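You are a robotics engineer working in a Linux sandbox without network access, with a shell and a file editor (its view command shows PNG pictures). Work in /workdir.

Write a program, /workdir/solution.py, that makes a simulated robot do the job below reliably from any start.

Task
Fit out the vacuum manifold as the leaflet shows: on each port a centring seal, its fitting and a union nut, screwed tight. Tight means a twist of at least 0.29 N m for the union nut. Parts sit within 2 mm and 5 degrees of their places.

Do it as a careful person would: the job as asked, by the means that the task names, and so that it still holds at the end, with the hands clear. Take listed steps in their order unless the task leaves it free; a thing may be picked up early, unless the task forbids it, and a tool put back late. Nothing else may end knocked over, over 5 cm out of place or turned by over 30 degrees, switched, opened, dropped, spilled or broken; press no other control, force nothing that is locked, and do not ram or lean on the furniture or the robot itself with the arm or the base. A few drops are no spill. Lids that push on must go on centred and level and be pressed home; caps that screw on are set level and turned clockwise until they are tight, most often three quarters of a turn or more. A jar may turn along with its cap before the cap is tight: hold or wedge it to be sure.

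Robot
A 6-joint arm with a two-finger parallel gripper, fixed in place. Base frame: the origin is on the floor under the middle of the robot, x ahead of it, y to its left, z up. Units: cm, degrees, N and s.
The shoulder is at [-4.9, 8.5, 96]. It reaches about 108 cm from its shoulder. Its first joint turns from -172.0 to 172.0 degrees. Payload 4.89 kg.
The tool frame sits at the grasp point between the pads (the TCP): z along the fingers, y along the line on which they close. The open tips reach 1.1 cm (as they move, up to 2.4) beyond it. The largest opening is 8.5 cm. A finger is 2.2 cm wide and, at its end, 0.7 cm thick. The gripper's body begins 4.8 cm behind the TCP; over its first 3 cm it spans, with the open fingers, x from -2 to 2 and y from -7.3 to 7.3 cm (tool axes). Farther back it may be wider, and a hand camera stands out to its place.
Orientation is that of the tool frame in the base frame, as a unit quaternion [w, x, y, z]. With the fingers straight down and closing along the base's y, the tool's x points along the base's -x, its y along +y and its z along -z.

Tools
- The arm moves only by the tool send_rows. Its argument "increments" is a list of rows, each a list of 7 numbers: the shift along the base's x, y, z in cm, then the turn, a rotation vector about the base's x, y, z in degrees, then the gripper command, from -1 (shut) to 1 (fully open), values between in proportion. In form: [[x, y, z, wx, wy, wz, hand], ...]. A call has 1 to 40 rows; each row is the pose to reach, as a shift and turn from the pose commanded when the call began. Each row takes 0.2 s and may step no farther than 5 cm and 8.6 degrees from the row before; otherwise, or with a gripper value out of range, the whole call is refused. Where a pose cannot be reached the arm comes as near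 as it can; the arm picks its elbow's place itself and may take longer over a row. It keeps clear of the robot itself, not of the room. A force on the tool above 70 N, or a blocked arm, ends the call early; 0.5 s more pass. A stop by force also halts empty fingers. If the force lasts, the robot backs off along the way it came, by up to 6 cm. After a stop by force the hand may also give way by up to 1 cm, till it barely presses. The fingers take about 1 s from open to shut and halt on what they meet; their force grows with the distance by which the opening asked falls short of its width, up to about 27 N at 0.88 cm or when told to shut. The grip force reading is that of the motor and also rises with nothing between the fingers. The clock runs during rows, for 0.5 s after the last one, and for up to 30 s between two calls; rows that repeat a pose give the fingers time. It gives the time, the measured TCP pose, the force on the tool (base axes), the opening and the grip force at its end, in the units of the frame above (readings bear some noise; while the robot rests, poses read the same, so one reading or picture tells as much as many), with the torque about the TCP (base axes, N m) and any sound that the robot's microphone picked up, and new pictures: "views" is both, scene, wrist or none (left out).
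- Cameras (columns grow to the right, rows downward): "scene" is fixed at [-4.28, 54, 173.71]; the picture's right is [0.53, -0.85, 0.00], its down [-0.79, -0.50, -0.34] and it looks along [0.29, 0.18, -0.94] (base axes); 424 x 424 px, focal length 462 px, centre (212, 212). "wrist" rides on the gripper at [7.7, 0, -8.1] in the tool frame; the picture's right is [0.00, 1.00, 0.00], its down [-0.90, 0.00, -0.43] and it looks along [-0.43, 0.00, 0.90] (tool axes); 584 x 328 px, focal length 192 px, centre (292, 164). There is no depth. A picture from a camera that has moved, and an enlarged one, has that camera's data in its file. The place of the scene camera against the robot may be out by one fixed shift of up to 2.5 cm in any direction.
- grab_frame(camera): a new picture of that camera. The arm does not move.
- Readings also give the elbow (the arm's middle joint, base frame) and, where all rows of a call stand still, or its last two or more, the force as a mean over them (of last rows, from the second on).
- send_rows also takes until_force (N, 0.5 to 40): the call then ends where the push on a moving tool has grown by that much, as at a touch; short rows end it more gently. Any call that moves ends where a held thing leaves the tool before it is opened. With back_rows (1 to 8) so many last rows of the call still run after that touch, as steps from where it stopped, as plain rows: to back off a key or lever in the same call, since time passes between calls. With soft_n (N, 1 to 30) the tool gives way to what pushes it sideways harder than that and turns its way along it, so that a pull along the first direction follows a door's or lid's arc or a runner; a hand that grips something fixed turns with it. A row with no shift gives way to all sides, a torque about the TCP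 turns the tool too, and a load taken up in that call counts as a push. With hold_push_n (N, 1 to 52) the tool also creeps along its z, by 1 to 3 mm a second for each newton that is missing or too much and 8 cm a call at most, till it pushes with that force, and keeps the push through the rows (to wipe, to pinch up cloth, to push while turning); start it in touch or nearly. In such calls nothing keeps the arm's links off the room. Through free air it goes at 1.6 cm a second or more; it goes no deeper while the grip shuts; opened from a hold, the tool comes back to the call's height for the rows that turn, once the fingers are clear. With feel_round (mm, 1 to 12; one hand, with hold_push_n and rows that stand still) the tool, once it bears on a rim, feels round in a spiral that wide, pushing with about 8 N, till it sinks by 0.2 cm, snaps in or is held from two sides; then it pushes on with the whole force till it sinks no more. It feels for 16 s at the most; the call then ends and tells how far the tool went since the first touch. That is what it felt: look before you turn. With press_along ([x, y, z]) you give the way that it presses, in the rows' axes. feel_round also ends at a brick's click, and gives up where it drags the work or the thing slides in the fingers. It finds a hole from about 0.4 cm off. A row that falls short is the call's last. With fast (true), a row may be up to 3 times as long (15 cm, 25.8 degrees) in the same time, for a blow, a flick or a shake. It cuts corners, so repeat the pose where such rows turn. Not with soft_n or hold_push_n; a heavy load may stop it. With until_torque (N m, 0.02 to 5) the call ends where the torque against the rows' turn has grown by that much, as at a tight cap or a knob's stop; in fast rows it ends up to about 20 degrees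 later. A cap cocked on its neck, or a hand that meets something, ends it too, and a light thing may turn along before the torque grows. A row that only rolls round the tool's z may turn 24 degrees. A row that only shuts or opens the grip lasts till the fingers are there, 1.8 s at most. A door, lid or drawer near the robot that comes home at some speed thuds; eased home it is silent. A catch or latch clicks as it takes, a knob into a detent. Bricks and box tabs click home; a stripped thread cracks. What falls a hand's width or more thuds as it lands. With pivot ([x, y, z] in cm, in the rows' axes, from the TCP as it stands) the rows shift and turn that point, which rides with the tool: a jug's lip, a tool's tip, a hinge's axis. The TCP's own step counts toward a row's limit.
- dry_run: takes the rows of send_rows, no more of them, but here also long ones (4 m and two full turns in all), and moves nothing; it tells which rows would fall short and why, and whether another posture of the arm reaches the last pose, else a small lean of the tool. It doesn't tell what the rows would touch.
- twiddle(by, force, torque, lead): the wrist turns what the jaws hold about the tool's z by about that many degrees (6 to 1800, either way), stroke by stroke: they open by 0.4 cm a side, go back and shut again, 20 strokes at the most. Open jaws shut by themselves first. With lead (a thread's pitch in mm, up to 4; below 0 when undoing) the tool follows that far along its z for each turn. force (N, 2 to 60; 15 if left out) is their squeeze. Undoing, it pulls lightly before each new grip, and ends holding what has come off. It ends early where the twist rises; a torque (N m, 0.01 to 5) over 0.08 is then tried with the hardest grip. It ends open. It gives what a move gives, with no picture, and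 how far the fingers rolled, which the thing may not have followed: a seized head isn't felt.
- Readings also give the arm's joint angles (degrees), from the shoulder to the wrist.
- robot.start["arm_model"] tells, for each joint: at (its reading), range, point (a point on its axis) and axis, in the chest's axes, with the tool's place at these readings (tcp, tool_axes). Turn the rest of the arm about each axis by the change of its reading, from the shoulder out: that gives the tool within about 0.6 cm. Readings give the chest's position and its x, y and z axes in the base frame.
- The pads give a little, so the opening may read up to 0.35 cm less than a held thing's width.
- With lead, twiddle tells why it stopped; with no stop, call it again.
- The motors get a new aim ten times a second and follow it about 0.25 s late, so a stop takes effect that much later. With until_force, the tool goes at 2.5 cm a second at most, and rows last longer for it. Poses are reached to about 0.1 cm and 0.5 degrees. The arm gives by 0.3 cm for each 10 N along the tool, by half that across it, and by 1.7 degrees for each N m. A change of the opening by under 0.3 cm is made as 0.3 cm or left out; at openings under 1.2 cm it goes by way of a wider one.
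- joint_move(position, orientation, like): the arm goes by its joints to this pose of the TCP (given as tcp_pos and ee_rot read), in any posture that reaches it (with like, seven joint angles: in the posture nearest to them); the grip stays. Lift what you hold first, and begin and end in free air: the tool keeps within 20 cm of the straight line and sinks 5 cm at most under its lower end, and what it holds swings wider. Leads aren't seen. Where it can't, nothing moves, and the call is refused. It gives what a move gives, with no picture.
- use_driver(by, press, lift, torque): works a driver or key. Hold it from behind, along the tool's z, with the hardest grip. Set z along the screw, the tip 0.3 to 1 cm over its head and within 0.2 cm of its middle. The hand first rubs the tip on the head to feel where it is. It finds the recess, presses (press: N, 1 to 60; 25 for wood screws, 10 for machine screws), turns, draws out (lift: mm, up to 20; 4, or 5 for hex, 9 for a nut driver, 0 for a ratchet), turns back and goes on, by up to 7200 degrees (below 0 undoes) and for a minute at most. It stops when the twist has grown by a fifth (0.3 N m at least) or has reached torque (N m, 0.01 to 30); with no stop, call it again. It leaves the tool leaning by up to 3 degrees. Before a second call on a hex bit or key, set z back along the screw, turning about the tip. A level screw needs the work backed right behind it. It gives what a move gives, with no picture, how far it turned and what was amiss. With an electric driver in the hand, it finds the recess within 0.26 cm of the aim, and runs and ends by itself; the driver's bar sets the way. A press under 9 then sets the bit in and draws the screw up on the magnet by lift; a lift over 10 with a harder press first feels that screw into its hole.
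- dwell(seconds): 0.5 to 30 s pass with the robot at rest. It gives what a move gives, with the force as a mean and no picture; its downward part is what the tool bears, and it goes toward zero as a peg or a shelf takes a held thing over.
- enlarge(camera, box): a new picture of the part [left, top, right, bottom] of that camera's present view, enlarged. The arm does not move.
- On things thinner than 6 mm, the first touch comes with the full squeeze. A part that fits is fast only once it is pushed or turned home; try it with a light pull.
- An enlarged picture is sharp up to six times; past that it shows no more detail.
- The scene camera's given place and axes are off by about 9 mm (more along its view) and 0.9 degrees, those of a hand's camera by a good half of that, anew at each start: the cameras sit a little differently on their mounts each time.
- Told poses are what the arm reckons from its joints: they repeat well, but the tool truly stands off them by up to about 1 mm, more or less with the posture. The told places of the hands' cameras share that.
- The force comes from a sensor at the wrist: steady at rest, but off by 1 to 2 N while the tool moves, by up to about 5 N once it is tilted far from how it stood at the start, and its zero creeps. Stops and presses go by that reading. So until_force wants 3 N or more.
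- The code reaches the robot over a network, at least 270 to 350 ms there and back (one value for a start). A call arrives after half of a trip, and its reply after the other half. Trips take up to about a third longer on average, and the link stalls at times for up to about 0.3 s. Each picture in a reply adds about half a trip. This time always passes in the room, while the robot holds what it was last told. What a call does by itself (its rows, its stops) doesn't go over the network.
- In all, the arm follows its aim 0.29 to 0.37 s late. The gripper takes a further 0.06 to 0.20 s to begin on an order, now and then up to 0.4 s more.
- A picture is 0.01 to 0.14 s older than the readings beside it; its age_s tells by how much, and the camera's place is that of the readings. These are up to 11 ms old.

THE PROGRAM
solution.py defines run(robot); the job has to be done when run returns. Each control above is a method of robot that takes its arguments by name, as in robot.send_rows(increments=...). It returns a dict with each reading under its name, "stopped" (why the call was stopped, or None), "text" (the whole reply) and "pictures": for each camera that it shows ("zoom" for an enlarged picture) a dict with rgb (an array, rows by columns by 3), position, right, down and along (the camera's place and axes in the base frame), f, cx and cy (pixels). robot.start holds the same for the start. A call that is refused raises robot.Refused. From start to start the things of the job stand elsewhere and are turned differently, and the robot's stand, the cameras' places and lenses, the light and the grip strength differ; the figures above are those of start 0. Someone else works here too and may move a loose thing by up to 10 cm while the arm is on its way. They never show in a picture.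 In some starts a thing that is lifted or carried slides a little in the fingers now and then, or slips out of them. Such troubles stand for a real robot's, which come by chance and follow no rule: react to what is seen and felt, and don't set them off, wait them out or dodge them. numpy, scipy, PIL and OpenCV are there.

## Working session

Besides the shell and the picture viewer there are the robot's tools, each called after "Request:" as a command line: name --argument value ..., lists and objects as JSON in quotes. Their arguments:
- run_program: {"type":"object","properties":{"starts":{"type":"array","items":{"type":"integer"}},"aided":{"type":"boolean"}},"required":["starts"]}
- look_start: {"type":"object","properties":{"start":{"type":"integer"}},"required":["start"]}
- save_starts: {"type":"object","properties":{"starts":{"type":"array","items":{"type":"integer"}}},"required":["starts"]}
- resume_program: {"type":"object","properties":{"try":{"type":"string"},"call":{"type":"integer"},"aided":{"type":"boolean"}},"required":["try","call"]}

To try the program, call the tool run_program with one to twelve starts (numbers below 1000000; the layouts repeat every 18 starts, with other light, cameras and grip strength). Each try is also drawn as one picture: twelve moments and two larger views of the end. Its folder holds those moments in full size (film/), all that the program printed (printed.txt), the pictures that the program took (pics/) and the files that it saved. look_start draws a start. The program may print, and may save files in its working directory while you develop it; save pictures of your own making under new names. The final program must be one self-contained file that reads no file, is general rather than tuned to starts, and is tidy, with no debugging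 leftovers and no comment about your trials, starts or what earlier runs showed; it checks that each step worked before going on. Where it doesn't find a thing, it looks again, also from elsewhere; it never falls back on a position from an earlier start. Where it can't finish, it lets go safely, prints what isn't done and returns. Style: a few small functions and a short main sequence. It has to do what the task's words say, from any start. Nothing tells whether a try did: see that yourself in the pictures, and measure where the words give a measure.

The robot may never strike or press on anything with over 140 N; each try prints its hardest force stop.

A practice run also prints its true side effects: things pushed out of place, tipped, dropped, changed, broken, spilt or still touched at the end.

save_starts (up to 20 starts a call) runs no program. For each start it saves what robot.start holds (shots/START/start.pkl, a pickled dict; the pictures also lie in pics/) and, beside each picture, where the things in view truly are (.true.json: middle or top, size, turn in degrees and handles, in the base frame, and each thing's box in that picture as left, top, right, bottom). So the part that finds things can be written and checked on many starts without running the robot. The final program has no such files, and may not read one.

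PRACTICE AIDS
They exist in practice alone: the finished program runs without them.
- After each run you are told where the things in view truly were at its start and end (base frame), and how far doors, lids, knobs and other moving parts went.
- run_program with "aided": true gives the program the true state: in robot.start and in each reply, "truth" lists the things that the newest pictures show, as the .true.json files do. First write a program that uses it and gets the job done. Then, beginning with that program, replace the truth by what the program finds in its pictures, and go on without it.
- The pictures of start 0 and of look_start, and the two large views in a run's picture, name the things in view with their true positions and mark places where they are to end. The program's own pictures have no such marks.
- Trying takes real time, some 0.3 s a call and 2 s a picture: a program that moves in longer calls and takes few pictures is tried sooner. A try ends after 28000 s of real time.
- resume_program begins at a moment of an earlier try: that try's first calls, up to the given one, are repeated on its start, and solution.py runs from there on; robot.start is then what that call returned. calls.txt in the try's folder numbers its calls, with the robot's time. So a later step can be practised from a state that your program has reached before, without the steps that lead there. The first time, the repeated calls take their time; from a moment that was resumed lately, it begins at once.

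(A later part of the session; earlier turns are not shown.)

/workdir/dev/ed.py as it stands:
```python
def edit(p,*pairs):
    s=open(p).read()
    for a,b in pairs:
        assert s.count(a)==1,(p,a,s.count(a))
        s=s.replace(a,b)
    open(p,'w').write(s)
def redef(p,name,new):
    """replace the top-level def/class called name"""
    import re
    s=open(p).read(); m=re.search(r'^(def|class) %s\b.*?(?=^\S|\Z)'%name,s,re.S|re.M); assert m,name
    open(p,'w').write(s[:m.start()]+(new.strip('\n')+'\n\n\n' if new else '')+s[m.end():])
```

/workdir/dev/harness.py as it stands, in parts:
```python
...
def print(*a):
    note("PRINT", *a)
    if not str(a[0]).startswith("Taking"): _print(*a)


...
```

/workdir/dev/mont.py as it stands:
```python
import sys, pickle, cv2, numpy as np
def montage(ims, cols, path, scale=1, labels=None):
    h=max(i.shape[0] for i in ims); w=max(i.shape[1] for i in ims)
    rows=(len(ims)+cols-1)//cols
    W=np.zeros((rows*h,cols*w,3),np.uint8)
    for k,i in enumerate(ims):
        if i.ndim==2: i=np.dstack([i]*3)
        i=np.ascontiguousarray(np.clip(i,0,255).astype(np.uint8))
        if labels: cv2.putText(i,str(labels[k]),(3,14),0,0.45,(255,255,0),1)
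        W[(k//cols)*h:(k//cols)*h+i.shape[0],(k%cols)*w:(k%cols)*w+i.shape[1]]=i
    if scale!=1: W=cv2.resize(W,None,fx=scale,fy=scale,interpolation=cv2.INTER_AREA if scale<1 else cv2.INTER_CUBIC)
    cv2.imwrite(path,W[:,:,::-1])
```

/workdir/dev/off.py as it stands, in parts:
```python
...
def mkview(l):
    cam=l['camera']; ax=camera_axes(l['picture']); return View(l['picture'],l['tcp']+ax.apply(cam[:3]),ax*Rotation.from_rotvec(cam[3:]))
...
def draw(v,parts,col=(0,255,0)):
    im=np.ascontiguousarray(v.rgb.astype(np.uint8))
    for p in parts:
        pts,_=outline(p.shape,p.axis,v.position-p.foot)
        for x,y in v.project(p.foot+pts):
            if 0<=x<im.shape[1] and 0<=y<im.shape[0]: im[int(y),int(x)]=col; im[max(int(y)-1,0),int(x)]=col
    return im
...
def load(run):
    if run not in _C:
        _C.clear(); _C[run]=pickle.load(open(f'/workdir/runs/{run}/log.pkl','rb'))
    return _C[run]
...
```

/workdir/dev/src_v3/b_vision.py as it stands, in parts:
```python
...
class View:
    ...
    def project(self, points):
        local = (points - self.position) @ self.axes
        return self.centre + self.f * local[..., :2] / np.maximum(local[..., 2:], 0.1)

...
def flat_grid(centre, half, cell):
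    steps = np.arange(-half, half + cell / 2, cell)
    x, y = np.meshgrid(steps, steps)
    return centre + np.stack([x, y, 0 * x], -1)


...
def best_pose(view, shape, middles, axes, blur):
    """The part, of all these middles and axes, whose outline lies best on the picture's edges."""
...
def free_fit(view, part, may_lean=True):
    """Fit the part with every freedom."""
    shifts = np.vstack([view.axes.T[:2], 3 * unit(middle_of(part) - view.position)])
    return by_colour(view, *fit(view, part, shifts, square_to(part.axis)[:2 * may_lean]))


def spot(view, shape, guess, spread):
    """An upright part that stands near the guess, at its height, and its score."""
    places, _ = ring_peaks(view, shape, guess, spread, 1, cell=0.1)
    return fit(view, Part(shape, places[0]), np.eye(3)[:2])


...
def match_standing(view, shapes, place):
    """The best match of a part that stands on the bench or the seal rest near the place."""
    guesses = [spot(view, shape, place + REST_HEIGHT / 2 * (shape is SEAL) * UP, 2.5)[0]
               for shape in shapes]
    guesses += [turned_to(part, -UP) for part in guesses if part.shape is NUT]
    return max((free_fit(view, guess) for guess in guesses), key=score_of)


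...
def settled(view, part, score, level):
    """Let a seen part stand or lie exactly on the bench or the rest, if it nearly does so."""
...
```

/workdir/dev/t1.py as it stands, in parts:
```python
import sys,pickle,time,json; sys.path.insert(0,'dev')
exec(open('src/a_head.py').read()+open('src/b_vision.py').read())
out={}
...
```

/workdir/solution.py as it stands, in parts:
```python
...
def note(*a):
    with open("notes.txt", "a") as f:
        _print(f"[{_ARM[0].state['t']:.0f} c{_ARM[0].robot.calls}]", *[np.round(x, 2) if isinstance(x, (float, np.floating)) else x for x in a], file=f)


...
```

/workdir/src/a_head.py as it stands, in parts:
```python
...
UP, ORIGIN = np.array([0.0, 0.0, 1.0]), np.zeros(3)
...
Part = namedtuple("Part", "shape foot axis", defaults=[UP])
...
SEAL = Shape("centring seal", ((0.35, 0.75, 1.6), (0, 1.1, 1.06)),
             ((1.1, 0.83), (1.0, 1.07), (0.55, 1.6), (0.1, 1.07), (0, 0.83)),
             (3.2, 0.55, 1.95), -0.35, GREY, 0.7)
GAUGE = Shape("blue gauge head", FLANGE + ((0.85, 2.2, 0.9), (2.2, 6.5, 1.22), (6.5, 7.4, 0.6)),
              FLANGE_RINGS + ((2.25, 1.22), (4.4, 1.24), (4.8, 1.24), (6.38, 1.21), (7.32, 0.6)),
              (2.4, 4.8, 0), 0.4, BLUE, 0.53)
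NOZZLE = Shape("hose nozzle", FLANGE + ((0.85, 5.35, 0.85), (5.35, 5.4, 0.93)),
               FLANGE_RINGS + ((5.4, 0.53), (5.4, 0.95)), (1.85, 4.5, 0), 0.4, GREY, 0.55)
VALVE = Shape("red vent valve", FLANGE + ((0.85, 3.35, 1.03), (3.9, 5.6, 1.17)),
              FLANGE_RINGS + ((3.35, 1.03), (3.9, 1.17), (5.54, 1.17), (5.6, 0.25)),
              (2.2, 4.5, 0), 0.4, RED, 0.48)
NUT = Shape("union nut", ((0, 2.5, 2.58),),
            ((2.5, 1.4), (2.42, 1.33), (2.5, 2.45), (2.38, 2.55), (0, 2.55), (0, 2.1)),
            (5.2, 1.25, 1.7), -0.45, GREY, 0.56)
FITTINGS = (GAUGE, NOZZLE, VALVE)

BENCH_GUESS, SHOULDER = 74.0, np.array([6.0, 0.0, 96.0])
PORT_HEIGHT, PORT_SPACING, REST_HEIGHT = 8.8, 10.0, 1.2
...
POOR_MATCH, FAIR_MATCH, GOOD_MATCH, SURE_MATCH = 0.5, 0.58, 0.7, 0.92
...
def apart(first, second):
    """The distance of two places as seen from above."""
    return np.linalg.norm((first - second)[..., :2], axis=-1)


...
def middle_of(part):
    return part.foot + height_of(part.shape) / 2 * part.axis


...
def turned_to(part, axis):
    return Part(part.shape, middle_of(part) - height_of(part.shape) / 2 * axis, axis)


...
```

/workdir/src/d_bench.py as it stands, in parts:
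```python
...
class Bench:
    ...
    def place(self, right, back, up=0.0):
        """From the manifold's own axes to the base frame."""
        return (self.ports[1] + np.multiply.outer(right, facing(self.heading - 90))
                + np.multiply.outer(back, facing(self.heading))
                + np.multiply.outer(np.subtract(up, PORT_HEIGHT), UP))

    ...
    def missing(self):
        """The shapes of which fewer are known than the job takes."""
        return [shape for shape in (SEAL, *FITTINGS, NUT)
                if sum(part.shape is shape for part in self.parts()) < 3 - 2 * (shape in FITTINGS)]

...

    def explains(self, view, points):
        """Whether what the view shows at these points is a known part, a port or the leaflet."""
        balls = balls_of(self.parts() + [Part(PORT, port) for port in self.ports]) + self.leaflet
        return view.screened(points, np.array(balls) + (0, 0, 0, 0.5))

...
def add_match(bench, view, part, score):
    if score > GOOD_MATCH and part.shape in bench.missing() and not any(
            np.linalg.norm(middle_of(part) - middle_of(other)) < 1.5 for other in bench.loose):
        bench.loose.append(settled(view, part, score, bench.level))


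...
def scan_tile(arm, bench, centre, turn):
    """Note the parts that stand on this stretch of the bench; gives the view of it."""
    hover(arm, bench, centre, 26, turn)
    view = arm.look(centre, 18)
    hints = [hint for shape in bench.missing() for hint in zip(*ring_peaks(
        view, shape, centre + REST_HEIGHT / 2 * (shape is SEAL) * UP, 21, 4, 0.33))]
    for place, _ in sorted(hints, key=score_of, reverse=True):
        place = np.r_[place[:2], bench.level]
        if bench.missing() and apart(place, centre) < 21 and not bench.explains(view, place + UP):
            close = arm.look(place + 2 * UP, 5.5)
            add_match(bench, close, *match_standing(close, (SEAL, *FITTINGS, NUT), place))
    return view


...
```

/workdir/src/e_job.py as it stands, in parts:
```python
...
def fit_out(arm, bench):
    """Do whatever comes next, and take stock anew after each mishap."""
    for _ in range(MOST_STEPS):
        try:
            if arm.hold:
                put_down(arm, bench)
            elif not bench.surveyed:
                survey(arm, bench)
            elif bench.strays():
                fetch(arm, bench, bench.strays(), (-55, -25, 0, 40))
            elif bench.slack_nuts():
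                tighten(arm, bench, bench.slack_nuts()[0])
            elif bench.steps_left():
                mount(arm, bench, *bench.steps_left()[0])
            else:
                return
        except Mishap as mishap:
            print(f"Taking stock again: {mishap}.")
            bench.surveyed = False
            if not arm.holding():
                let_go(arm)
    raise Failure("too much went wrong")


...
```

Request:
run_program --starts '[62,64,66,69]' --aided true

```text
start 62: the program ran to its end; ended at 661 s after 333 calls; force stops 0; side effects: none; picture: runs/026_start62/film.png
truly, at the start (base frame, cm): centring seal middle [5.2, 55.1, 75.7], turned -1.0 degrees; blue gauge head middle [-8.4, 63.3, 77.7], turned 48.0 degrees; centring seal middle [11.7, 54.9, 75.7], turned -1.0 degrees; hose nozzle middle [-7.8, 74.1, 76.7], turned -85.0 degrees; centring seal middle [18.2, 54.8, 75.7], turned -1.0 degrees; red vent valve middle [4.0, 45.6, 76.8], turned 128.0 degrees; union nut middle [36.7, 61.9, 75.2], turned -3.0 degrees; union nut middle [35.6, 76.2, 75.2], turned -169.0 degrees; union nut middle [29.3, 52.7, 75.2], turned 34.0 degrees; seal rest middle [11.7, 54.9, 74.6], turned -1.0 degrees; leaflet middle [13.4, 92.6, 87.3], turned 6.0 degrees
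truly, at the end (base frame, cm): centring seal middle [5.2, 55.1, 75.7], turned -1.0 degrees; centring seal middle [11.7, 54.9, 75.7], turned -1.0 degrees; hose nozzle middle [-7.8, 74.1, 76.7], turned -85.0 degrees; centring seal middle [18.2, 54.8, 75.7], turned -1.0 degrees; red vent valve middle [4.0, 45.6, 76.8], turned 128.0 degrees; union nut middle [35.5, 53.8, 75.2], turned 96.0 degrees; union nut middle [35.6, 76.2, 75.2], turned -169.0 degrees; union nut middle [-17.0, 50.9, 75.2], turned -110.0 degrees; seal rest middle [11.7, 54.9, 74.6], turned -1.0 degrees
The manifold is fitted out.

start 64: the program ran to its end; ended at 865 s after 425 calls; force stops 0; side effects: none; picture: runs/026_start64/film.png
truly, at the start (base frame, cm): centring seal middle [27.5, 39.0, 75.7], turned -30.0 degrees; blue gauge head middle [24.7, 78.9, 77.7], turned 20.0 degrees; centring seal middle [33.1, 35.7, 75.7], turned -30.0 degrees; hose nozzle middle [28.2, 65.7, 76.7], turned -91.0 degrees; centring seal middle [38.7, 32.4, 75.7], turned -30.0 degrees; red vent valve middle [39.1, 44.4, 76.8], turned -111.0 degrees; union nut middle [71.9, 28.2, 75.2], turned 157.0 degrees; union nut middle [51.7, 54.5, 75.2], turned -15.0 degrees; union nut middle [47.1, 29.0, 75.2], turned 8.0 degrees; seal rest middle [33.1, 35.7, 74.6], turned -30.0 degrees
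truly, at the end (base frame, cm): centring seal middle [27.5, 39.0, 75.7], turned -30.0 degrees; blue gauge head middle [24.7, 78.9, 77.7], turned 20.0 degrees; centring seal middle [33.1, 35.7, 75.7], turned -30.0 degrees; hose nozzle middle [28.2, 65.7, 76.7], turned -91.0 degrees; centring seal middle [38.7, 32.4, 75.7], turned -30.0 degrees; red vent valve middle [39.1, 44.4, 76.8], turned -111.0 degrees; union nut middle [55.9, 24.7, 75.2], turned -55.0 degrees; union nut middle [51.7, 54.5, 75.2], turned -15.0 degrees; union nut middle [17.6, 54.1, 75.2], turned -146.0 degrees; seal rest middle [33.1, 35.7, 74.6], turned -30.0 degrees
The manifold is fitted out.

start 66: the program ran to its end; ended at 345 s after 169 calls; force stops 0; side effects: none; picture: runs/026_start66/film.png
truly, at the start (base frame, cm): centring seal middle [14.0, 57.6, 75.7], turned 4.0 degrees; blue gauge head middle [-9.3, 50.1, 77.7], turned -109.0 degrees; centring seal middle [20.5, 58.1, 75.7], turned 4.0 degrees; hose nozzle middle [3.5, 50.9, 76.7], turned -50.0 degrees; centring seal middle [27.0, 58.6, 75.7], turned 4.0 degrees; red vent valve middle [-15.4, 74.7, 76.8], turned -161.0 degrees; union nut middle [36.0, 46.7, 75.2], turned 53.0 degrees; union nut middle [23.3, 47.2, 75.2], turned -171.0 degrees; union nut middle [36.4, 56.4, 75.2], turned 1.0 degrees
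truly, at the end (base frame, cm): centring seal middle [14.0, 57.6, 75.7], turned 4.0 degrees; blue gauge head middle [-9.1, 50.2, 77.7], turned -109.0 degrees; centring seal middle [20.5, 58.1, 75.7], turned 4.0 degrees; hose nozzle middle [3.5, 50.9, 76.7], turned -50.0 degrees; centring seal middle [27.0, 58.6, 75.7], turned 4.0 degrees; red vent valve middle [-15.4, 74.7, 76.8], turned -161.0 degrees; union nut middle [36.0, 46.7, 75.2], turned 53.0 degrees; union nut middle [-15.6, 59.2, 75.2], turned -21.0 degrees; union nut middle [36.4, 56.4, 75.2], turned 1.0 degrees; seal rest middle [20.5, 58.1, 74.6], turned 4.0 degrees
The manifold is fitted out.

start 69: the program ran to its end; ended at 476 s after 246 calls; force stops 0; side effects: none; picture: runs/026_start69/film.png
truly, at the start (base frame, cm): centring seal middle [16.3, 61.6, 75.7], turned -38.0 degrees; blue gauge head middle [-2.0, 60.0, 77.7], turned 88.0 degrees; centring seal middle [21.4, 57.6, 75.7], turned -38.0 degrees; hose nozzle middle [-13.7, 83.9, 76.7], turned 94.0 degrees; centring seal middle [26.5, 53.6, 75.7], turned -38.0 degrees; red vent valve middle [-11.1, 55.0, 76.8], turned -129.0 degrees; union nut middle [39.5, 59.3, 75.2], turned -154.0 degrees; union nut middle [27.4, 80.5, 75.2], turned 99.0 degrees; union nut middle [45.7, 75.3, 75.2], turned 155.0 degrees; seal rest middle [21.4, 57.6, 74.6], turned -38.0 degrees
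truly, at the end (base frame, cm): centring seal middle [16.3, 61.6, 75.7], turned -38.0 degrees; blue gauge head middle [-2.0, 60.0, 77.7], turned 88.0 degrees; centring seal middle [21.4, 57.6, 75.7], turned -38.0 degrees; hose nozzle middle [-13.7, 83.9, 76.7], turned 94.0 degrees; centring seal middle [26.5, 53.6, 75.7], turned -38.0 degrees; red vent valve middle [-11.1, 55.0, 76.8], turned -129.0 degrees; union nut middle [34.0, 58.9, 75.2], turned -4.0 degrees; union nut middle [27.4, 80.5, 75.2], turned 99.0 degrees; union nut middle [45.7, 75.3, 75.2], turned 155.0 degrees; seal rest middle [21.4, 57.6, 74.6], turned -38.0 degrees
The manifold is fitted out.
```

```bash
cd /workdir && for d in runs/026*; do echo == $d; grep -E "PRINT|tilted|GRIP|put down|match added|STOP|missing \['" $d/notes.txt | sed -e 's/  */ /g; s/\[ /[/g; s/ \]/]/g; s/union //; s/Taking stock again: //; s/array//g' | cut -c1-110; done; python - <<'E'
exec(open('/workdir/dev/off.py').read())
for s in (62,64,66,69):
    d=load(f'026_start{s}'); T={}
    for l in d['log'][-25:]:
        for t in l['truth']:
            if t['name']=='union nut': T[tuple(np.round(t['centre']))]=t['tilt']
    print(s,T)
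E
```

```text
== runs/026_start62
[76 c49] match added nut [36.69 61.87 75.32] [0. 0. 1.] 0.74 pic 30
[83 c51] GRIP nut [29.24 52.81 74.07] [61.02 40.] room [3.26]
[97 c57] put down nut [28.05 51.06 76.64] [-98.78 -45.] 40.0
[157 c87] match added nut [36.7 61.9 75.32] [0. 0. 1.] 0.71 pic 49
[167 c91] match added nut [28.26 49.78 76.65] [-0.17 -0.99 0.] 0.93 pic 51
[167 c91] true tilted nut [28.3, 49.8, 76.6] 90
[167 c91] GRIP nut [28.47 51.01 76.65] [80.84 -55.] room [1.63]
[180 c97] put down nut [28.05 51.06 76.57] [61.22 35.] -145.0
[235 c127] match added nut [36.71 61.89 75.32] [0. 0. 1.] 0.71 pic 71
[252 c134] GRIP nut [36.71 61.89 74.07] [59.33 40.] room [2.85]
[267 c140] put down nut [28.05 51.06 76.64] [-98.78 -45.] 40.0
[372 c188] survey 0 loose 8 stacks [0, 0, 0] missing ['blue gauge head'] rest 66 pics 27
[384 c198] match added nut [25.1 49.18 75.32] [0. 0. -1.] 0.79 pic 111
[418 c215] PRINT FLIPPED [(([25.1 , 49.18, 76.57]), ([0., 0., -1.]))]
[418 c215] GRIP nut [25.1 49.18 76.57] [62.96 40.] room [2.47]
[434 c221] put down nut [-13.95 50.96 76.86] [105.31 -45.] 220.0
[505 c256] match added nut [-13.7 49.94 76.65] [0.27 -0.96 0.] 0.93 pic 145
[505 c256] true tilted nut [-13.7, 49.9, 76.6] 90
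[505 c256] GRIP nut [-14.04 51.14 76.65] [105.35 40.] room [9.49]
[518 c262] put down nut [-16.95 50.95 74.07] [108.4 -50.] -50.0
[612 c305] survey 0 loose 8 stacks [0, 0, 0] missing ['blue gauge head'] rest 69 pics 24
[657 c332] PRINT The manifold is fitted out.
== runs/026_start64
[83 c52] GRIP nut [71.87 28.01 74.03] [21.29 40.] room [7.45]
[98 c58] put down nut [26.19 50.03 76.6] [-97.64 -45.] 40.0
[203 c104] match added nut [25.8 48.85 76.61] [-0.13 -0.99 0.] 0.89 pic 54
[203 c104] true tilted nut [25.7, 49.0, 76.6] 90
[203 c104] GRIP nut [25.95 50.09 76.61] [82.61 -55.] room [1.33]
[218 c110] put down nut [26.19 50.03 76.53] [62.36 35.] -145.0
[318 c157] match added nut [25.79 50.03 75.28] [0. 0. 1.] 0.83 pic 84
[318 c157] GRIP nut [25.79 50.03 74.03] [62.73 40.] room [3.79]
[328 c160] PRINT Taking the nut is no longer where it was
[410 c202] GRIP nut [47.13 28.85 74.03] [11.47 40.] room [2.12]
[419 c205] PRINT Taking the nut is no longer where it was
[505 c250] GRIP nut [42.89 36.86 74.03] [45.67 40.] room [2.15]
[522 c256] put down nut [53.81 26.74 76.6] [-133.57 -45.] 40.0
[628 c304] match added nut [53.02 25.82 76.61] [-0.67 -0.74 0.] 0.91 pic 172
[628 c304] match added nut [39.17 55.69 76.45] [0. 0. 1.] 0.85 pic 173
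[628 c304] true tilted nut [53.1, 25.9, 76.6] 90
[628 c304] PRINT FLIPPED [(([53.86, 26.75, 76.61]), ([-0.67, -0.74, 0.]))]
[628 c304] GRIP nut [53.86 26.75 76.61] [46.41 40.] room [6.63]
[641 c310] put down nut [17.7 54.26 74.03] [71.93 -50.] -50.0
[683 c333] match added nut [26.21 50.05 75.28] [0. 0. -1.] 0.75 pic 192
[708 c345] GRIP nut [26.21 50.05 76.53] [12.36 40.] room [2.05]
[723 c351] put down nut [53.81 26.74 76.82] [26.43 -45.] 220.0
[791 c386] match added nut [52.69 26.62 76.61] [-0.89 -0.46 0.] 0.93 pic 222
[791 c386] true tilted nut [52.7, 26.8, 76.6] 90
[791 c386] GRIP nut [53.8 27.19 76.61] [26.81 40.] room [5.18]
[804 c392] put down nut [55.94 24.63 74.03] [23.76 -50.] -50.0
[862 c424] PRINT The manifold is fitted out.
== runs/026_start66
[83 c51] GRIP nut [23.34 47.1 74.05] [63.65 40.] room [6.45]
[100 c57] put down nut [-16.94 53.99 76.62] [247.42 -45.] 40.0
[111 c60] put down nut [-16.94 53.99 76.62] [-52.58 -33.71] 51.29
[164 c82] match added nut [-13.36 48. 75.69] [0.12 0.11 -0.99] 1.04 pic 44
[187 c94] PRINT FLIPPED [(([-13.5 , 47.87, 76.92]), ([0.12, 0.11, -0.99]))]
[187 c94] GRIP nut [-13.5 47.87 76.92] [40.75 40.] room [3.35]
[206 c100] put down nut [-13.94 56.99 76.84] [103.74 -45.] 220.0
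[275 c133] match added nut [-14.08 55.93 76.63] [0.22 -0.98 0.] 0.98 pic 72
[275 c133] true tilted nut [-14.2, 56.0, 76.6] 90
[275 c133] GRIP nut [-14.36 57.15 76.63] [104.1 40.] room [0.33]
[289 c139] put down nut [-16.94 53.99 74.05] [107.42 -50.] -50.0
[289 c140] STOP stopped in row 6: the held thing left the tool; the commanded pose is now the measured one
[292 c140] PRINT stopped in row 6: the held thing left the tool; the commanded pose is now the measured one.
[340 c168] PRINT The manifold is fitted out.
== runs/026_start69
[82 c51] GRIP nut [39.51 59.25 74.07] [56.3 40.] room [3.36]
[97 c57] put down nut [7. 55.98 76.64] [-77.13 -45.] 40.0
[172 c94] match added nut [7.31 54.76 76.65] [0.22 -0.97 0.] 0.97 pic 54
[172 c94] true tilted nut [7.3, 54.8, 76.6] 90
[172 c94] GRIP nut [7.03 55.98 76.65] [102.84 0.] room [4.77]
[186 c100] put down nut [7. 55.98 76.64] [82.87 -5.] -90.0
[247 c132] match added nut [7.03 54.56 76.65] [-0.13 -0.99 0.] 0.97 pic 74
[247 c132] true tilted nut [7.0, 54.6, 76.6] 90
[247 c132] GRIP nut [7.19 55.8 76.65] [82.65 -55.] room [0.8]
[261 c138] put down nut [7. 55.98 76.57] [82.87 35.] -145.0
[286 c154] match added nut [7.11 56.14 75.32] [0. 0. -1.] 0.87 pic 84
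[321 c169] PRINT FLIPPED [(([7.11, 56.14, 76.57]), ([0., 0., -1.]))]
[321 c169] GRIP nut [7.11 56.14 76.57] [82.78 40.] room [4.36]
[336 c175] put down nut [13. 52.97 76.86] [76.21 -45.] 220.0
[400 c208] match added nut [14.05 51.69 76.65] [-0.23 -0.97 0.] 0.97 pic 115
[400 c208] true tilted nut [14.0, 51.7, 76.6] 90
[400 c208] GRIP nut [14.34 52.91 76.65] [74.84 40.] room [5.56]
[413 c214] put down nut [34.01 58.94 74.07] [60.01 -50.] -50.0
[472 c245] PRINT The manifold is fitted out.
62 {(np.float64(36.0), np.float64(54.0), np.float64(75.0)): 0, (np.float64(36.0), np.float64(76.0), np.float64(75.0)): 0, (np.float64(-17.0), np.float64(51.0), np.float64(75.0)): 0}
64 {(np.float64(53.0), np.float64(27.0), np.float64(77.0)): 90, (np.float64(52.0), np.float64(54.0), np.float64(75.0)): 0, (np.float64(18.0), np.float64(54.0), np.float64(75.0)): 0, (np.float64(56.0), np.float64(25.0), np.float64(78.0)): 0, (np.float64(56.0), np.float64(25.0), np.float64(75.0)): 0}
66 {(np.float64(36.0), np.float64(47.0), np.float64(75.0)): 0, (np.float64(-14.0), np.float64(56.0), np.float64(77.0)): 90, (np.float64(36.0), np.float64(56.0), np.float64(75.0)): 0, (np.float64(-16.0), np.float64(59.0), np.float64(75.0)): 0}
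69 {(np.float64(14.0), np.float64(52.0), np.float64(77.0)): 90, (np.float64(27.0), np.float64(80.0), np.float64(75.0)): 0, (np.float64(46.0), np.float64(75.0), np.float64(75.0)): 0, (np.float64(34.0), np.float64(59.0), np.float64(78.0)): 1, (np.float64(34.0), np.float64(59.0), np.float64(75.0)): 0}
```

```bash
cd /workdir && cat > dev/b14.py <<'E'
exec(open('/workdir/dev/off.py').read())
out=[]
for run,c0,c1,xy in (('026_start62',97,221,None),('026_start64',110,351,None),('026_start66',60,100,None),('026_start69',138,175,None)):
    d=load(run); lev=d['extra']['ports'][1,2]-PORT_HEIGHT
    for k,l in enumerate(d['log']):
        if c0<l['call']<c1 and l['half'] in (5.5,6.5) and l['tag'] in('scan_tile','confirm','searches'):
            T=[t for t in l['truth'] if t['name']=='union nut' and apart(np.array(t['centre']),l['point'])<3.5]
            if T: out.append((run,k,l,T[0],lev)); 
pickle.dump(out,open('dev/flip.pkl','wb'))
for run,k,l,t,lev in out:
    if t['tilt']==90: continue
    v=mkview(l); g=spot(v,NUT,np.r_[t['centre'][:2],lev],1)[0]
    print(run,k,l['tag'],t['centre'],t['tilt'],[round(float(free_fit(v,x)[1]),2) for x in (g,turned_to(g,-UP))])
E
python dev/b14.py
```

```text
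026_start62 85 scan_tile [25.2, 49.2, 75.3] 180 [0.62, 0.47]
026_start62 87 scan_tile [25.2, 49.2, 75.3] 180 [0.58, 0.5]
026_start62 95 scan_tile [35.6, 76.2, 75.2] 0 [1.07, 0.54]
026_start62 97 scan_tile [35.5, 53.8, 75.2] 0 [1.07, 0.5]
026_start62 98 scan_tile [25.2, 49.2, 75.3] 180 [0.57, 0.5]
026_start62 99 searches [25.2, 49.2, 75.3] 180 [0.67, 0.89]
026_start62 111 scan_tile [25.2, 49.2, 75.3] 180 [0.7, 0.79]
026_start62 121 scan_tile [35.6, 76.2, 75.2] 0 [1.04, 0.56]
026_start62 123 scan_tile [35.5, 53.8, 75.2] 0 [1.07, 0.52]
026_start62 124 confirm [25.2, 49.2, 75.3] 180 [0.46, 0.75]
026_start64 66 scan_tile [47.1, 29.0, 75.2] 0 [1.07, 0.6]
026_start64 70 scan_tile [26.2, 50.1, 75.3] 180 [0.62, 0.43]
026_start64 72 scan_tile [26.2, 50.1, 75.3] 180 [0.61, 0.42]
026_start64 74 scan_tile [26.2, 50.1, 75.3] 180 [0.68, 0.45]
026_start64 77 scan_tile [26.2, 50.1, 75.3] 180 [0.65, 0.47]
026_start64 81 scan_tile [51.7, 54.5, 75.2] 0 [1.16, 0.72]
026_start64 84 searches [26.2, 50.1, 75.3] 180 [0.78, 0.88]
026_start64 90 confirm [26.2, 50.1, 75.3] 180 [0.48, 0.74]
026_start64 95 scan_tile [47.1, 29.0, 75.2] 0 [1.04, 0.6]
026_start64 99 scan_tile [26.2, 50.1, 75.3] 180 [0.63, 0.82]
026_start64 101 scan_tile [26.2, 50.1, 75.3] 180 [0.62, 0.39]
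026_start64 103 scan_tile [26.2, 50.1, 75.3] 180 [0.66, 0.42]
026_start64 106 scan_tile [26.2, 50.1, 75.3] 180 [0.65, 0.44]
026_start64 110 scan_tile [51.7, 54.5, 75.2] 0 [1.16, 0.73]
026_start64 113 searches [26.2, 50.1, 75.3] 180 [0.8, 0.86]
026_start64 123 scan_tile [42.9, 37.0, 75.2] 0 [1.17, 0.62]
026_start64 127 scan_tile [26.2, 50.1, 75.3] 180 [0.6, 0.4]
026_start64 128 scan_tile [26.2, 50.1, 75.3] 180 [0.58, 0.38]
026_start64 130 scan_tile [26.2, 50.1, 75.3] 180 [0.6, 0.39]
026_start64 132 scan_tile [26.2, 50.1, 75.3] 180 [0.68, 0.45]
026_start64 135 scan_tile [26.2, 50.1, 75.3] 180 [0.63, 0.72]
026_start64 139 scan_tile [51.7, 54.5, 75.2] 0 [1.14, 0.72]
026_start64 142 searches [26.2, 50.1, 75.3] 180 [0.82, 0.97]
026_start64 148 confirm [42.9, 37.0, 75.2] 0 [0.92, 0.56]
026_start64 157 scan_tile [26.2, 50.1, 75.3] 180 [0.61, 0.85]
026_start64 159 scan_tile [26.2, 50.1, 75.3] 180 [0.63, 0.85]
026_start64 161 scan_tile [26.2, 50.1, 75.3] 180 [0.68, 0.45]
026_start64 164 scan_tile [26.2, 50.1, 75.3] 180 [0.68, 0.49]
026_start64 168 scan_tile [51.7, 54.5, 75.2] 0 [1.18, 0.71]
026_start64 171 searches [26.2, 50.1, 75.3] 180 [0.81, 0.9]
026_start64 186 scan_tile [26.2, 50.1, 75.3] 180 [0.62, 0.41]
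026_start64 187 scan_tile [26.2, 50.1, 75.3] 180 [0.59, 0.44]
026_start64 189 scan_tile [26.2, 50.1, 75.3] 180 [0.58, 0.37]
026_start64 191 scan_tile [17.6, 54.1, 75.2] 0 [1.06, 0.59]
026_start64 192 scan_tile [26.2, 50.1, 75.3] 180 [0.63, 0.75]
026_start64 198 scan_tile [51.7, 54.5, 75.2] 0 [1.15, 0.73]
026_start64 201 confirm [26.2, 50.1, 75.3] 180 [0.49, 0.84]
026_start66 44 scan_tile [-13.5, 48.0, 75.3] 180 [0.75, 1.04]
026_start66 51 scan_tile [36.0, 46.7, 75.2] 0 [1.13, 0.54]
026_start66 52 scan_tile [36.4, 56.4, 75.2] 0 [1.14, 0.51]
026_start66 53 confirm [-13.5, 48.0, 75.3] 180 [0.37, 0.5]
```

```bash
cd /workdir && python - <<'E'
exec(open('/workdir/dev/off.py').read())
O=pickle.load(open('dev/flip.pkl','rb')); ims=[];lab=[]
for run,k,l,t,lev in O:
    if (run[-2:],k) in (('62',85),('62',99),('62',124),('62',95),('64',70),('64',84),('64',90),('66',53),('66',44)):
        v=mkview(l); p=Part(NUT,np.r_[t['centre'][:2],lev]); p=turned_to(p,-UP) if t['tilt']>90 else p
        c=v.project(middle_of(p)); r=int(4*v.f/np.linalg.norm(middle_of(p)-v.position)); im=draw(v,[p]) if k in(85,124) else v.rgb.astype(np.uint8)
        im=cv2.getRectSubPix(im,(2*r,2*r),tuple(map(float,c))); ims.append(cv2.resize(im,(260,260))); lab.append(f"{run[-2:]} {k} {t['tilt']}")
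montage(ims,5,'/tmp/v/a.png',1,lab)
E
```

```text
(no output)
```

View /tmp/v/a.png

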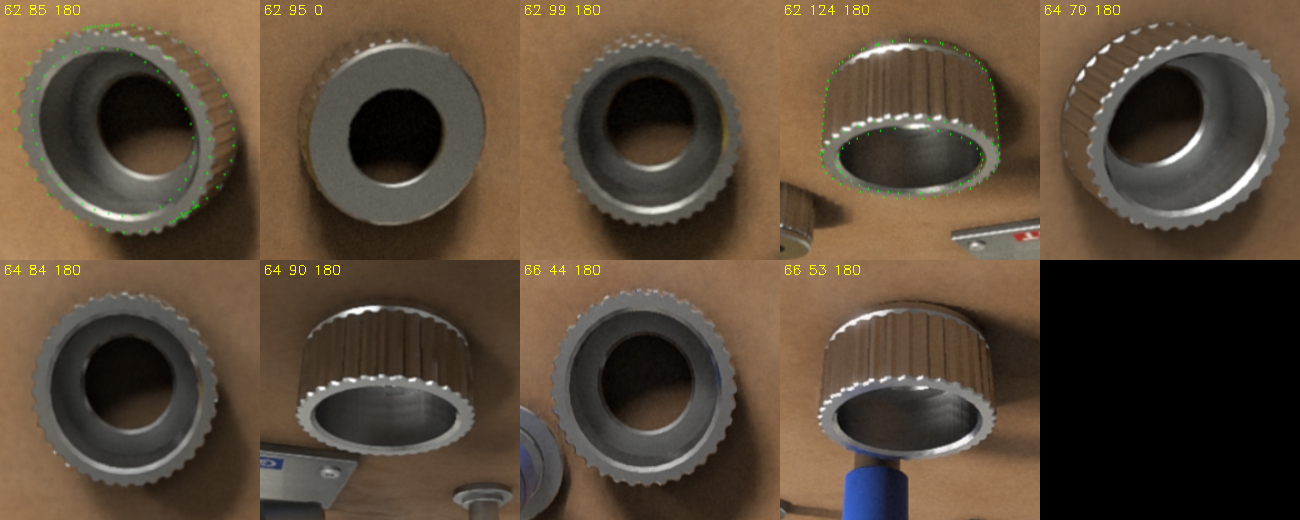

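```bash
cd /workdir && python - <<'E'
exec(open('dev/ed.py').read())
redef('src/b_vision.py','match_standing','''def match_standing(view, place):
    """The best match of a part that stands on the bench or the seal rest near the place."""
    guesses = [spot(view, shape, place + REST_HEIGHT / 2 * (shape is SEAL) * UP, 2.5)[0]
               for shape in SHAPES]
    middles = flat_grid(middle_of(Part(NUT, place)), 2.7, 0.15).reshape(-1, 3)
    guesses.append(best_pose(view, NUT, middles, [-UP], 0.12)[0])
    return max((free_fit(view, guess) for guess in guesses), key=score_of)
''')
edit('src/a_head.py',("FITTINGS = (GAUGE, NOZZLE, VALVE)\n","FITTINGS = (GAUGE, NOZZLE, VALVE)\nSHAPES = (SEAL, *FITTINGS, NUT)\n"))
edit('src/d_bench.py',("match_standing(close, (SEAL, *FITTINGS, NUT), place)","match_standing(close, place)"),
("for shape in (SEAL, *FITTINGS, NUT)\n","for shape in SHAPES\n"),
("""    def explains(self, view, points):
""","""    def is_taken(self, point):
        \"\"\"Whether the point lies in the manifold or in a known loose part.\"\"\"
        fixed = np.array(self.fixed)
        return (any((apart(fixed[:, :3], point) < fixed[:, 3]) & (fixed[:, 2] > point[2] + 1))
                or any(np.linalg.norm(point - middle_of(part)) < 1.5 for part in self.loose))

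    def explains(self, view, points):
"""),
("""    if score > GOOD_MATCH and part.shape in bench.missing() and not any(
            np.linalg.norm(middle_of(part) - middle_of(other)) < 1.5 for other in bench.loose):
""","""    if score > GOOD_MATCH and part.shape in bench.missing() and not bench.is_taken(middle_of(part)):
"""))
E
python - <<'E'
exec(open('/workdir/dev/off.py').read())
O=pickle.load(open('dev/flip.pkl','rb')); r=[]
for run,k,l,t,lev in O:
    if t['tilt']==90 or l['tag']=='confirm': continue
    v=mkview(l); p,s=match_standing(v,np.r_[l['point'][:2],lev]); p=settled(v,p,s,lev)
    r.append(f"{t['tilt']}:{p.shape.name[:3]} {p.axis[2]:.1f} {s:.2f} {np.linalg.norm(middle_of(p)-t['centre']):.1f}")
print(' | '.join(sorted(r)))
d=load('026_start62')
for l in d['log']:
    for t in l['truth']:
        if t['name']=='blue gauge head' and l['tag']=='scan_tile' and l['call']>100 and (l['half']==18 or apart(l['point'],np.array(t['centre']))<5): print(l['call'],l['half'],l['point'].round(),t['centre'],t['tilt'],end='; ')
E
```

```text
0:uni 1.0 1.04 0.1 | 0:uni 1.0 1.04 0.2 | 0:uni 1.0 1.07 0.1 | 0:uni 1.0 1.07 0.1 | 0:uni 1.0 1.07 0.1 | 0:uni 1.0 1.07 0.1 | 0:uni 1.0 1.07 0.2 | 0:uni 1.0 1.13 0.1 | 0:uni 1.0 1.13 0.1 | 0:uni 1.0 1.13 0.2 | 0:uni 1.0 1.14 0.2 | 0:uni 1.0 1.15 0.2 | 0:uni 1.0 1.15 0.2 | 0:uni 1.0 1.17 0.1 | 0:uni 1.0 1.17 0.2 | 180:uni -1.0 0.79 0.1 | 180:uni -1.0 0.80 0.2 | 180:uni -1.0 0.82 0.2 | 180:uni -1.0 0.83 0.2 | 180:uni -1.0 0.85 0.1 | 180:uni -1.0 0.86 0.1 | 180:uni -1.0 0.86 0.2 | 180:uni -1.0 0.87 0.2 | 180:uni -1.0 0.88 0.0 | 180:uni -1.0 0.88 0.0 | 180:uni -1.0 0.88 0.1 | 180:uni -1.0 0.88 0.1 | 180:uni -1.0 0.88 0.2 | 180:uni -1.0 0.88 0.2 | 180:uni -1.0 0.88 0.2 | 180:uni -1.0 0.88 0.2 | 180:uni -1.0 0.88 0.2 | 180:uni -1.0 0.89 0.1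 | 180:uni -1.0 0.89 0.1 | 180:uni -1.0 0.89 0.1 | 180:uni -1.0 0.89 0.2 | 180:uni -1.0 0.89 0.2 | 180:uni -1.0 0.90 0.1 | 180:uni -1.0 0.90 0.1 | 180:uni -1.0 0.91 0.1 | 180:uni -1.0 0.91 0.2 | 180:uni -1.0 1.01 0.2 | 180:uni -1.0 1.01 0.3 | 180:uni -1.0 1.03 0.1 | 180:uni -1.0 1.03 0.4 | 180:uni -1.0 1.06 0.3
154 18 [13. 51. 74.] [-8.4, 63.3, 77.7] 0; 162 18 [-15.  51.  74.] [-8.4, 63.3, 77.7] 0; 165 18 [-15.  75.  74.] [-8.4, 63.3, 77.7] 0; 167 5.5 [-8. 63. 76.] [-8.4, 63.3, 77.7] 0; 169 18 [13. 75. 74.] [-8.4, 63.3, 77.7] 0; 171 18 [41. 75. 74.] [-8.4, 63.3, 77.7] 0; 174 18 [41. 51. 74.] [-8.4, 63.3, 77.7] 0; 195 18 [13. 51. 74.] [-8.4, 63.3, 77.7] 0; 202 18 [-15.  51.  74.] [-8.4, 63.3, 77.7] 0; 204 5.5 [-9. 63. 76.] [-8.4, 63.3, 77.7] 0; 206 18 [-15.  75.  74.] [-8.4, 63.3, 77.7] 0; 209 18 [13. 75. 74.] [-8.4, 63.3, 77.7] 0; 211 18 [41. 75. 74.] [-8.4, 63.3, 77.7] 0; 214 18 [41. 51. 74.] [-8.4, 63.3, 77.7] 0; 233 18 [13. 51. 74.] [-8.4, 63.3, 77.7] 0; 239 18 [-15.  51.  74.] [-8.4, 63.3, 77.7] 0; 241 5.5 [-9. 63. 76.] [-8.4, 63.3, 77.7] 0; 243 18 [-15.  75.  74.] [-8.4, 63.3, 77.7] 0; 246 18 [13. 75. 74.] [-8.4, 63.3, 77.7] 0; 248 18 [41. 75. 74.] [-8.4, 63.3, 77.7] 0; 251 18 [41. 51. 74.] [-8.4, 63.3, 77.7] 0; 274 18 [13. 51. 74.] [-8.4, 63.3, 77.7] 0; 280 18 [-15.  51.  74.] [-8.4, 63.3, 77.7] 0; 283 18 [-15.  75.  74.] [-8.4, 63.3, 77.7] 0; 285 5.5 [-8. 63. 76.] [-8.4, 63.3, 77.7] 0; 287 18 [13. 75. 74.] [-8.4, 63.3, 77.7] 0; 289 18 [41. 75. 74.] [-8.4, 63.3, 77.7] 0; 292 18 [41. 51. 74.] [-8.4, 63.3, 77.7] 0; 312 18 [13. 51. 74.] [-8.4, 63.3, 77.7] 0; 318 18 [-15.  51.  74.] [-8.4, 63.3, 77.7] 0; 320 5.5 [-8. 63. 76.] [-8.4, 63.3, 77.7] 0; 322 18 [-15.  75.  74.] [-8.4, 63.3, 77.7] 0; 325 18 [13. 75. 74.] [-8.4, 63.3, 77.7] 0; 327 18 [41. 75. 74.] [-8.4, 63.3,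 77.7] 0; 331 18 [41. 51. 74.] [-8.4, 63.3, 77.7] 0; 
```

```bash
cd /workdir && python - <<'E'
exec(open('/workdir/dev/off.py').read())
d=load('026_start62'); lev=d['extra']['ports'][1,2]-PORT_HEIGHT; ims=[];lab=[]
for k,l in enumerate(d['log']):
    if l['call'] in (167,204,285) or (l['call']<52 and l['half']==5.5 and apart(l['point'],np.array([-8.4,63.3,0]))<3):
        v=mkview(l); p,s=match_standing(v,np.r_[l['point'][:2],lev]); g,s2=free_fit(v,Part(GAUGE,np.array([-8.4,63.3,lev])))
        print(l['call'],p.shape.name,p.foot,s,s2,l['tcp']); ims.append(draw(v,[p])); lab.append(str(l['call']))
montage(ims,4,'/tmp/v/a.png',0.55,lab)
E
grep -cE "survey 35" runs/02[2-5]*/notes.txt | grep -v ":0"
```

```text
40 blue gauge head [-8.53 63.34 74.05] 1.0414000209594736 1.0408295349204397 [-14.94  52.99 100.07]
167 blue gauge head [-8.36 63.33 73.85] 0.4670892620376121 0.4665771039571186 [-14.98  76.92 100.07]
204 blue gauge head [-8.48 63.43 74.12] 1.0880990320280808 1.088211395415101 [-16.13  52.57 100.08]
285 blue gauge head [-8.37 63.34 73.87] 0.4577597390364591 0.45800793083446056 [-14.96  76.96 100.05]
runs/022_start59/notes.txt:1
runs/022_start60/notes.txt:1
runs/023_start67/notes.txt:1
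runs/025_start86/notes.txt:1
```

View /tmp/v/a.png

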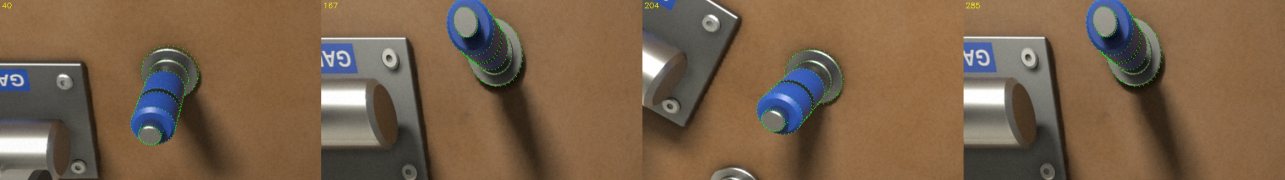

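```bash
cd /workdir && cat > dev/final.sh <<'E'
#!/bin/bash
# final build: src without the note() lines
cd /workdir; cat src/*.py | grep -vE '^\s*note\(' | python -c "import sys;print(sys.stdin.read().rstrip())" > solution.py; python -c "import ast;ast.parse(open('solution.py').read())" && wc -l solution.py
E
chmod +x dev/final.sh; dev/final.sh; awk 'length>100{print FILENAME":"FNR": "length": "$0}' solution.py; python -m pyflakes solution.py 2>&1 | head; python - <<'E'
import re,ast
s=open('/workdir/solution.py').read(); t=ast.parse(s)
names=[n.name for n in ast.walk(t) if isinstance(n,(ast.FunctionDef,ast.ClassDef))]+re.findall(r'\b[A-Z][A-Z_]{2,}\b',s)
print('once only:',sorted({n for n in names if len(re.findall(r'\b'+n+r'\b',s))<2}))
print(sorted(((n.end_lineno-n.lineno+1,n.name) for n in ast.walk(t) if isinstance(n,ast.FunctionDef)),reverse=True)[:8], len([n for n in ast.walk(t) if isinstance(n,ast.FunctionDef)]))
E
```

```text
1210 solution.py
solution.py:281: 101:     return part, score if coldest < np.median(view.warmth(part.foot + skin)) < warmest else score / 2
solution.py:316: 104:     return max(((part, 0 if is_end_on(view, part) else score) for part, score in matches), key=score_of)
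solution.py:341: 101:     return max((by_colour(view, *lowered(view, guess, place[2])) for guess in guesses), key=score_of)
solution.py:350: 105:         part = plain if plain_score > min(score - 0.08 - 0.08 * (part.axis[2] < 0), SURE_MATCH) else part
solution.py:352: 110:         plain, plain_score = lowered(view, turned_to(part, lying_axis(part.shape, bearing(part.axis))), level)
solution.py:356: 119:     return part if height_over(part, level) > (0.35 if part.shape is SEAL else 0.55) else lowered(view, part, level)[0]
solution.py:495: 101:     roll = np.degrees(np.arccos(np.clip((axis * posture(stances).apply((-1, 0, 0))).sum(-1), -1, 1)))
solution.py:583: 102:         return (self.ends[0] + 1 < self.right_of(points)) & (self.right_of(points) < self.ends[1] - 1)
solution.py:615: 101:                  for part in self.parts() if part is not but for x, y, z, radius in balls_of([part])]
solution.py:633: 101:             cells = self.place(*(tile + lattice(np.arange(-14, 14, 0.6), np.arange(-12, 12, 0.6))).T,
solution.py:645: 102:             change = np.median(warmth_of(rgb[:, edge:edge + 8])) - np.median(warmth_of(rgb[:, :edge]))
solution.py:722: 102:     places = np.linspace(point + height * UP + 2 * facing(stances[0, 0]), bench.place(0, -14, 30), 40)
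solution.py:730: 103:     aim = scene["position"] + scene["along"] * (BENCH_GUESS - scene["position"][2]) / scene["along"][2]
solution.py:908: 101:     block = part.shape._replace(body=((0, 2 * half, length / 2),), rings=(), pinch=(length, half, 0))
solution.py:990: 105:                              [tool.apply(axis_in_hand(tilt + turn)) for turn in range(-45, 46, 5)], 0.08)
solution.py:1075: 101:     runs = [list(run) for fine, run in itertools.groupby(range(len(free)), free.__getitem__) if fine]
solution.py:1127: 103:                 stiff = not arm.follow(*way_between(*ends, grasp, turn=turn), False, until_torque=0.25)
python3.13: No module named pyflakes
once only: ['INTER_LINEAR']
[(27, 'calibrate'), (24, 'fetch'), (22, 'has_slid'), (22, 'fit_out'), (21, 'note_leaflet'), (20, 'set_on'), (20, 'screw_down'), (19, 'travel')] 128
```

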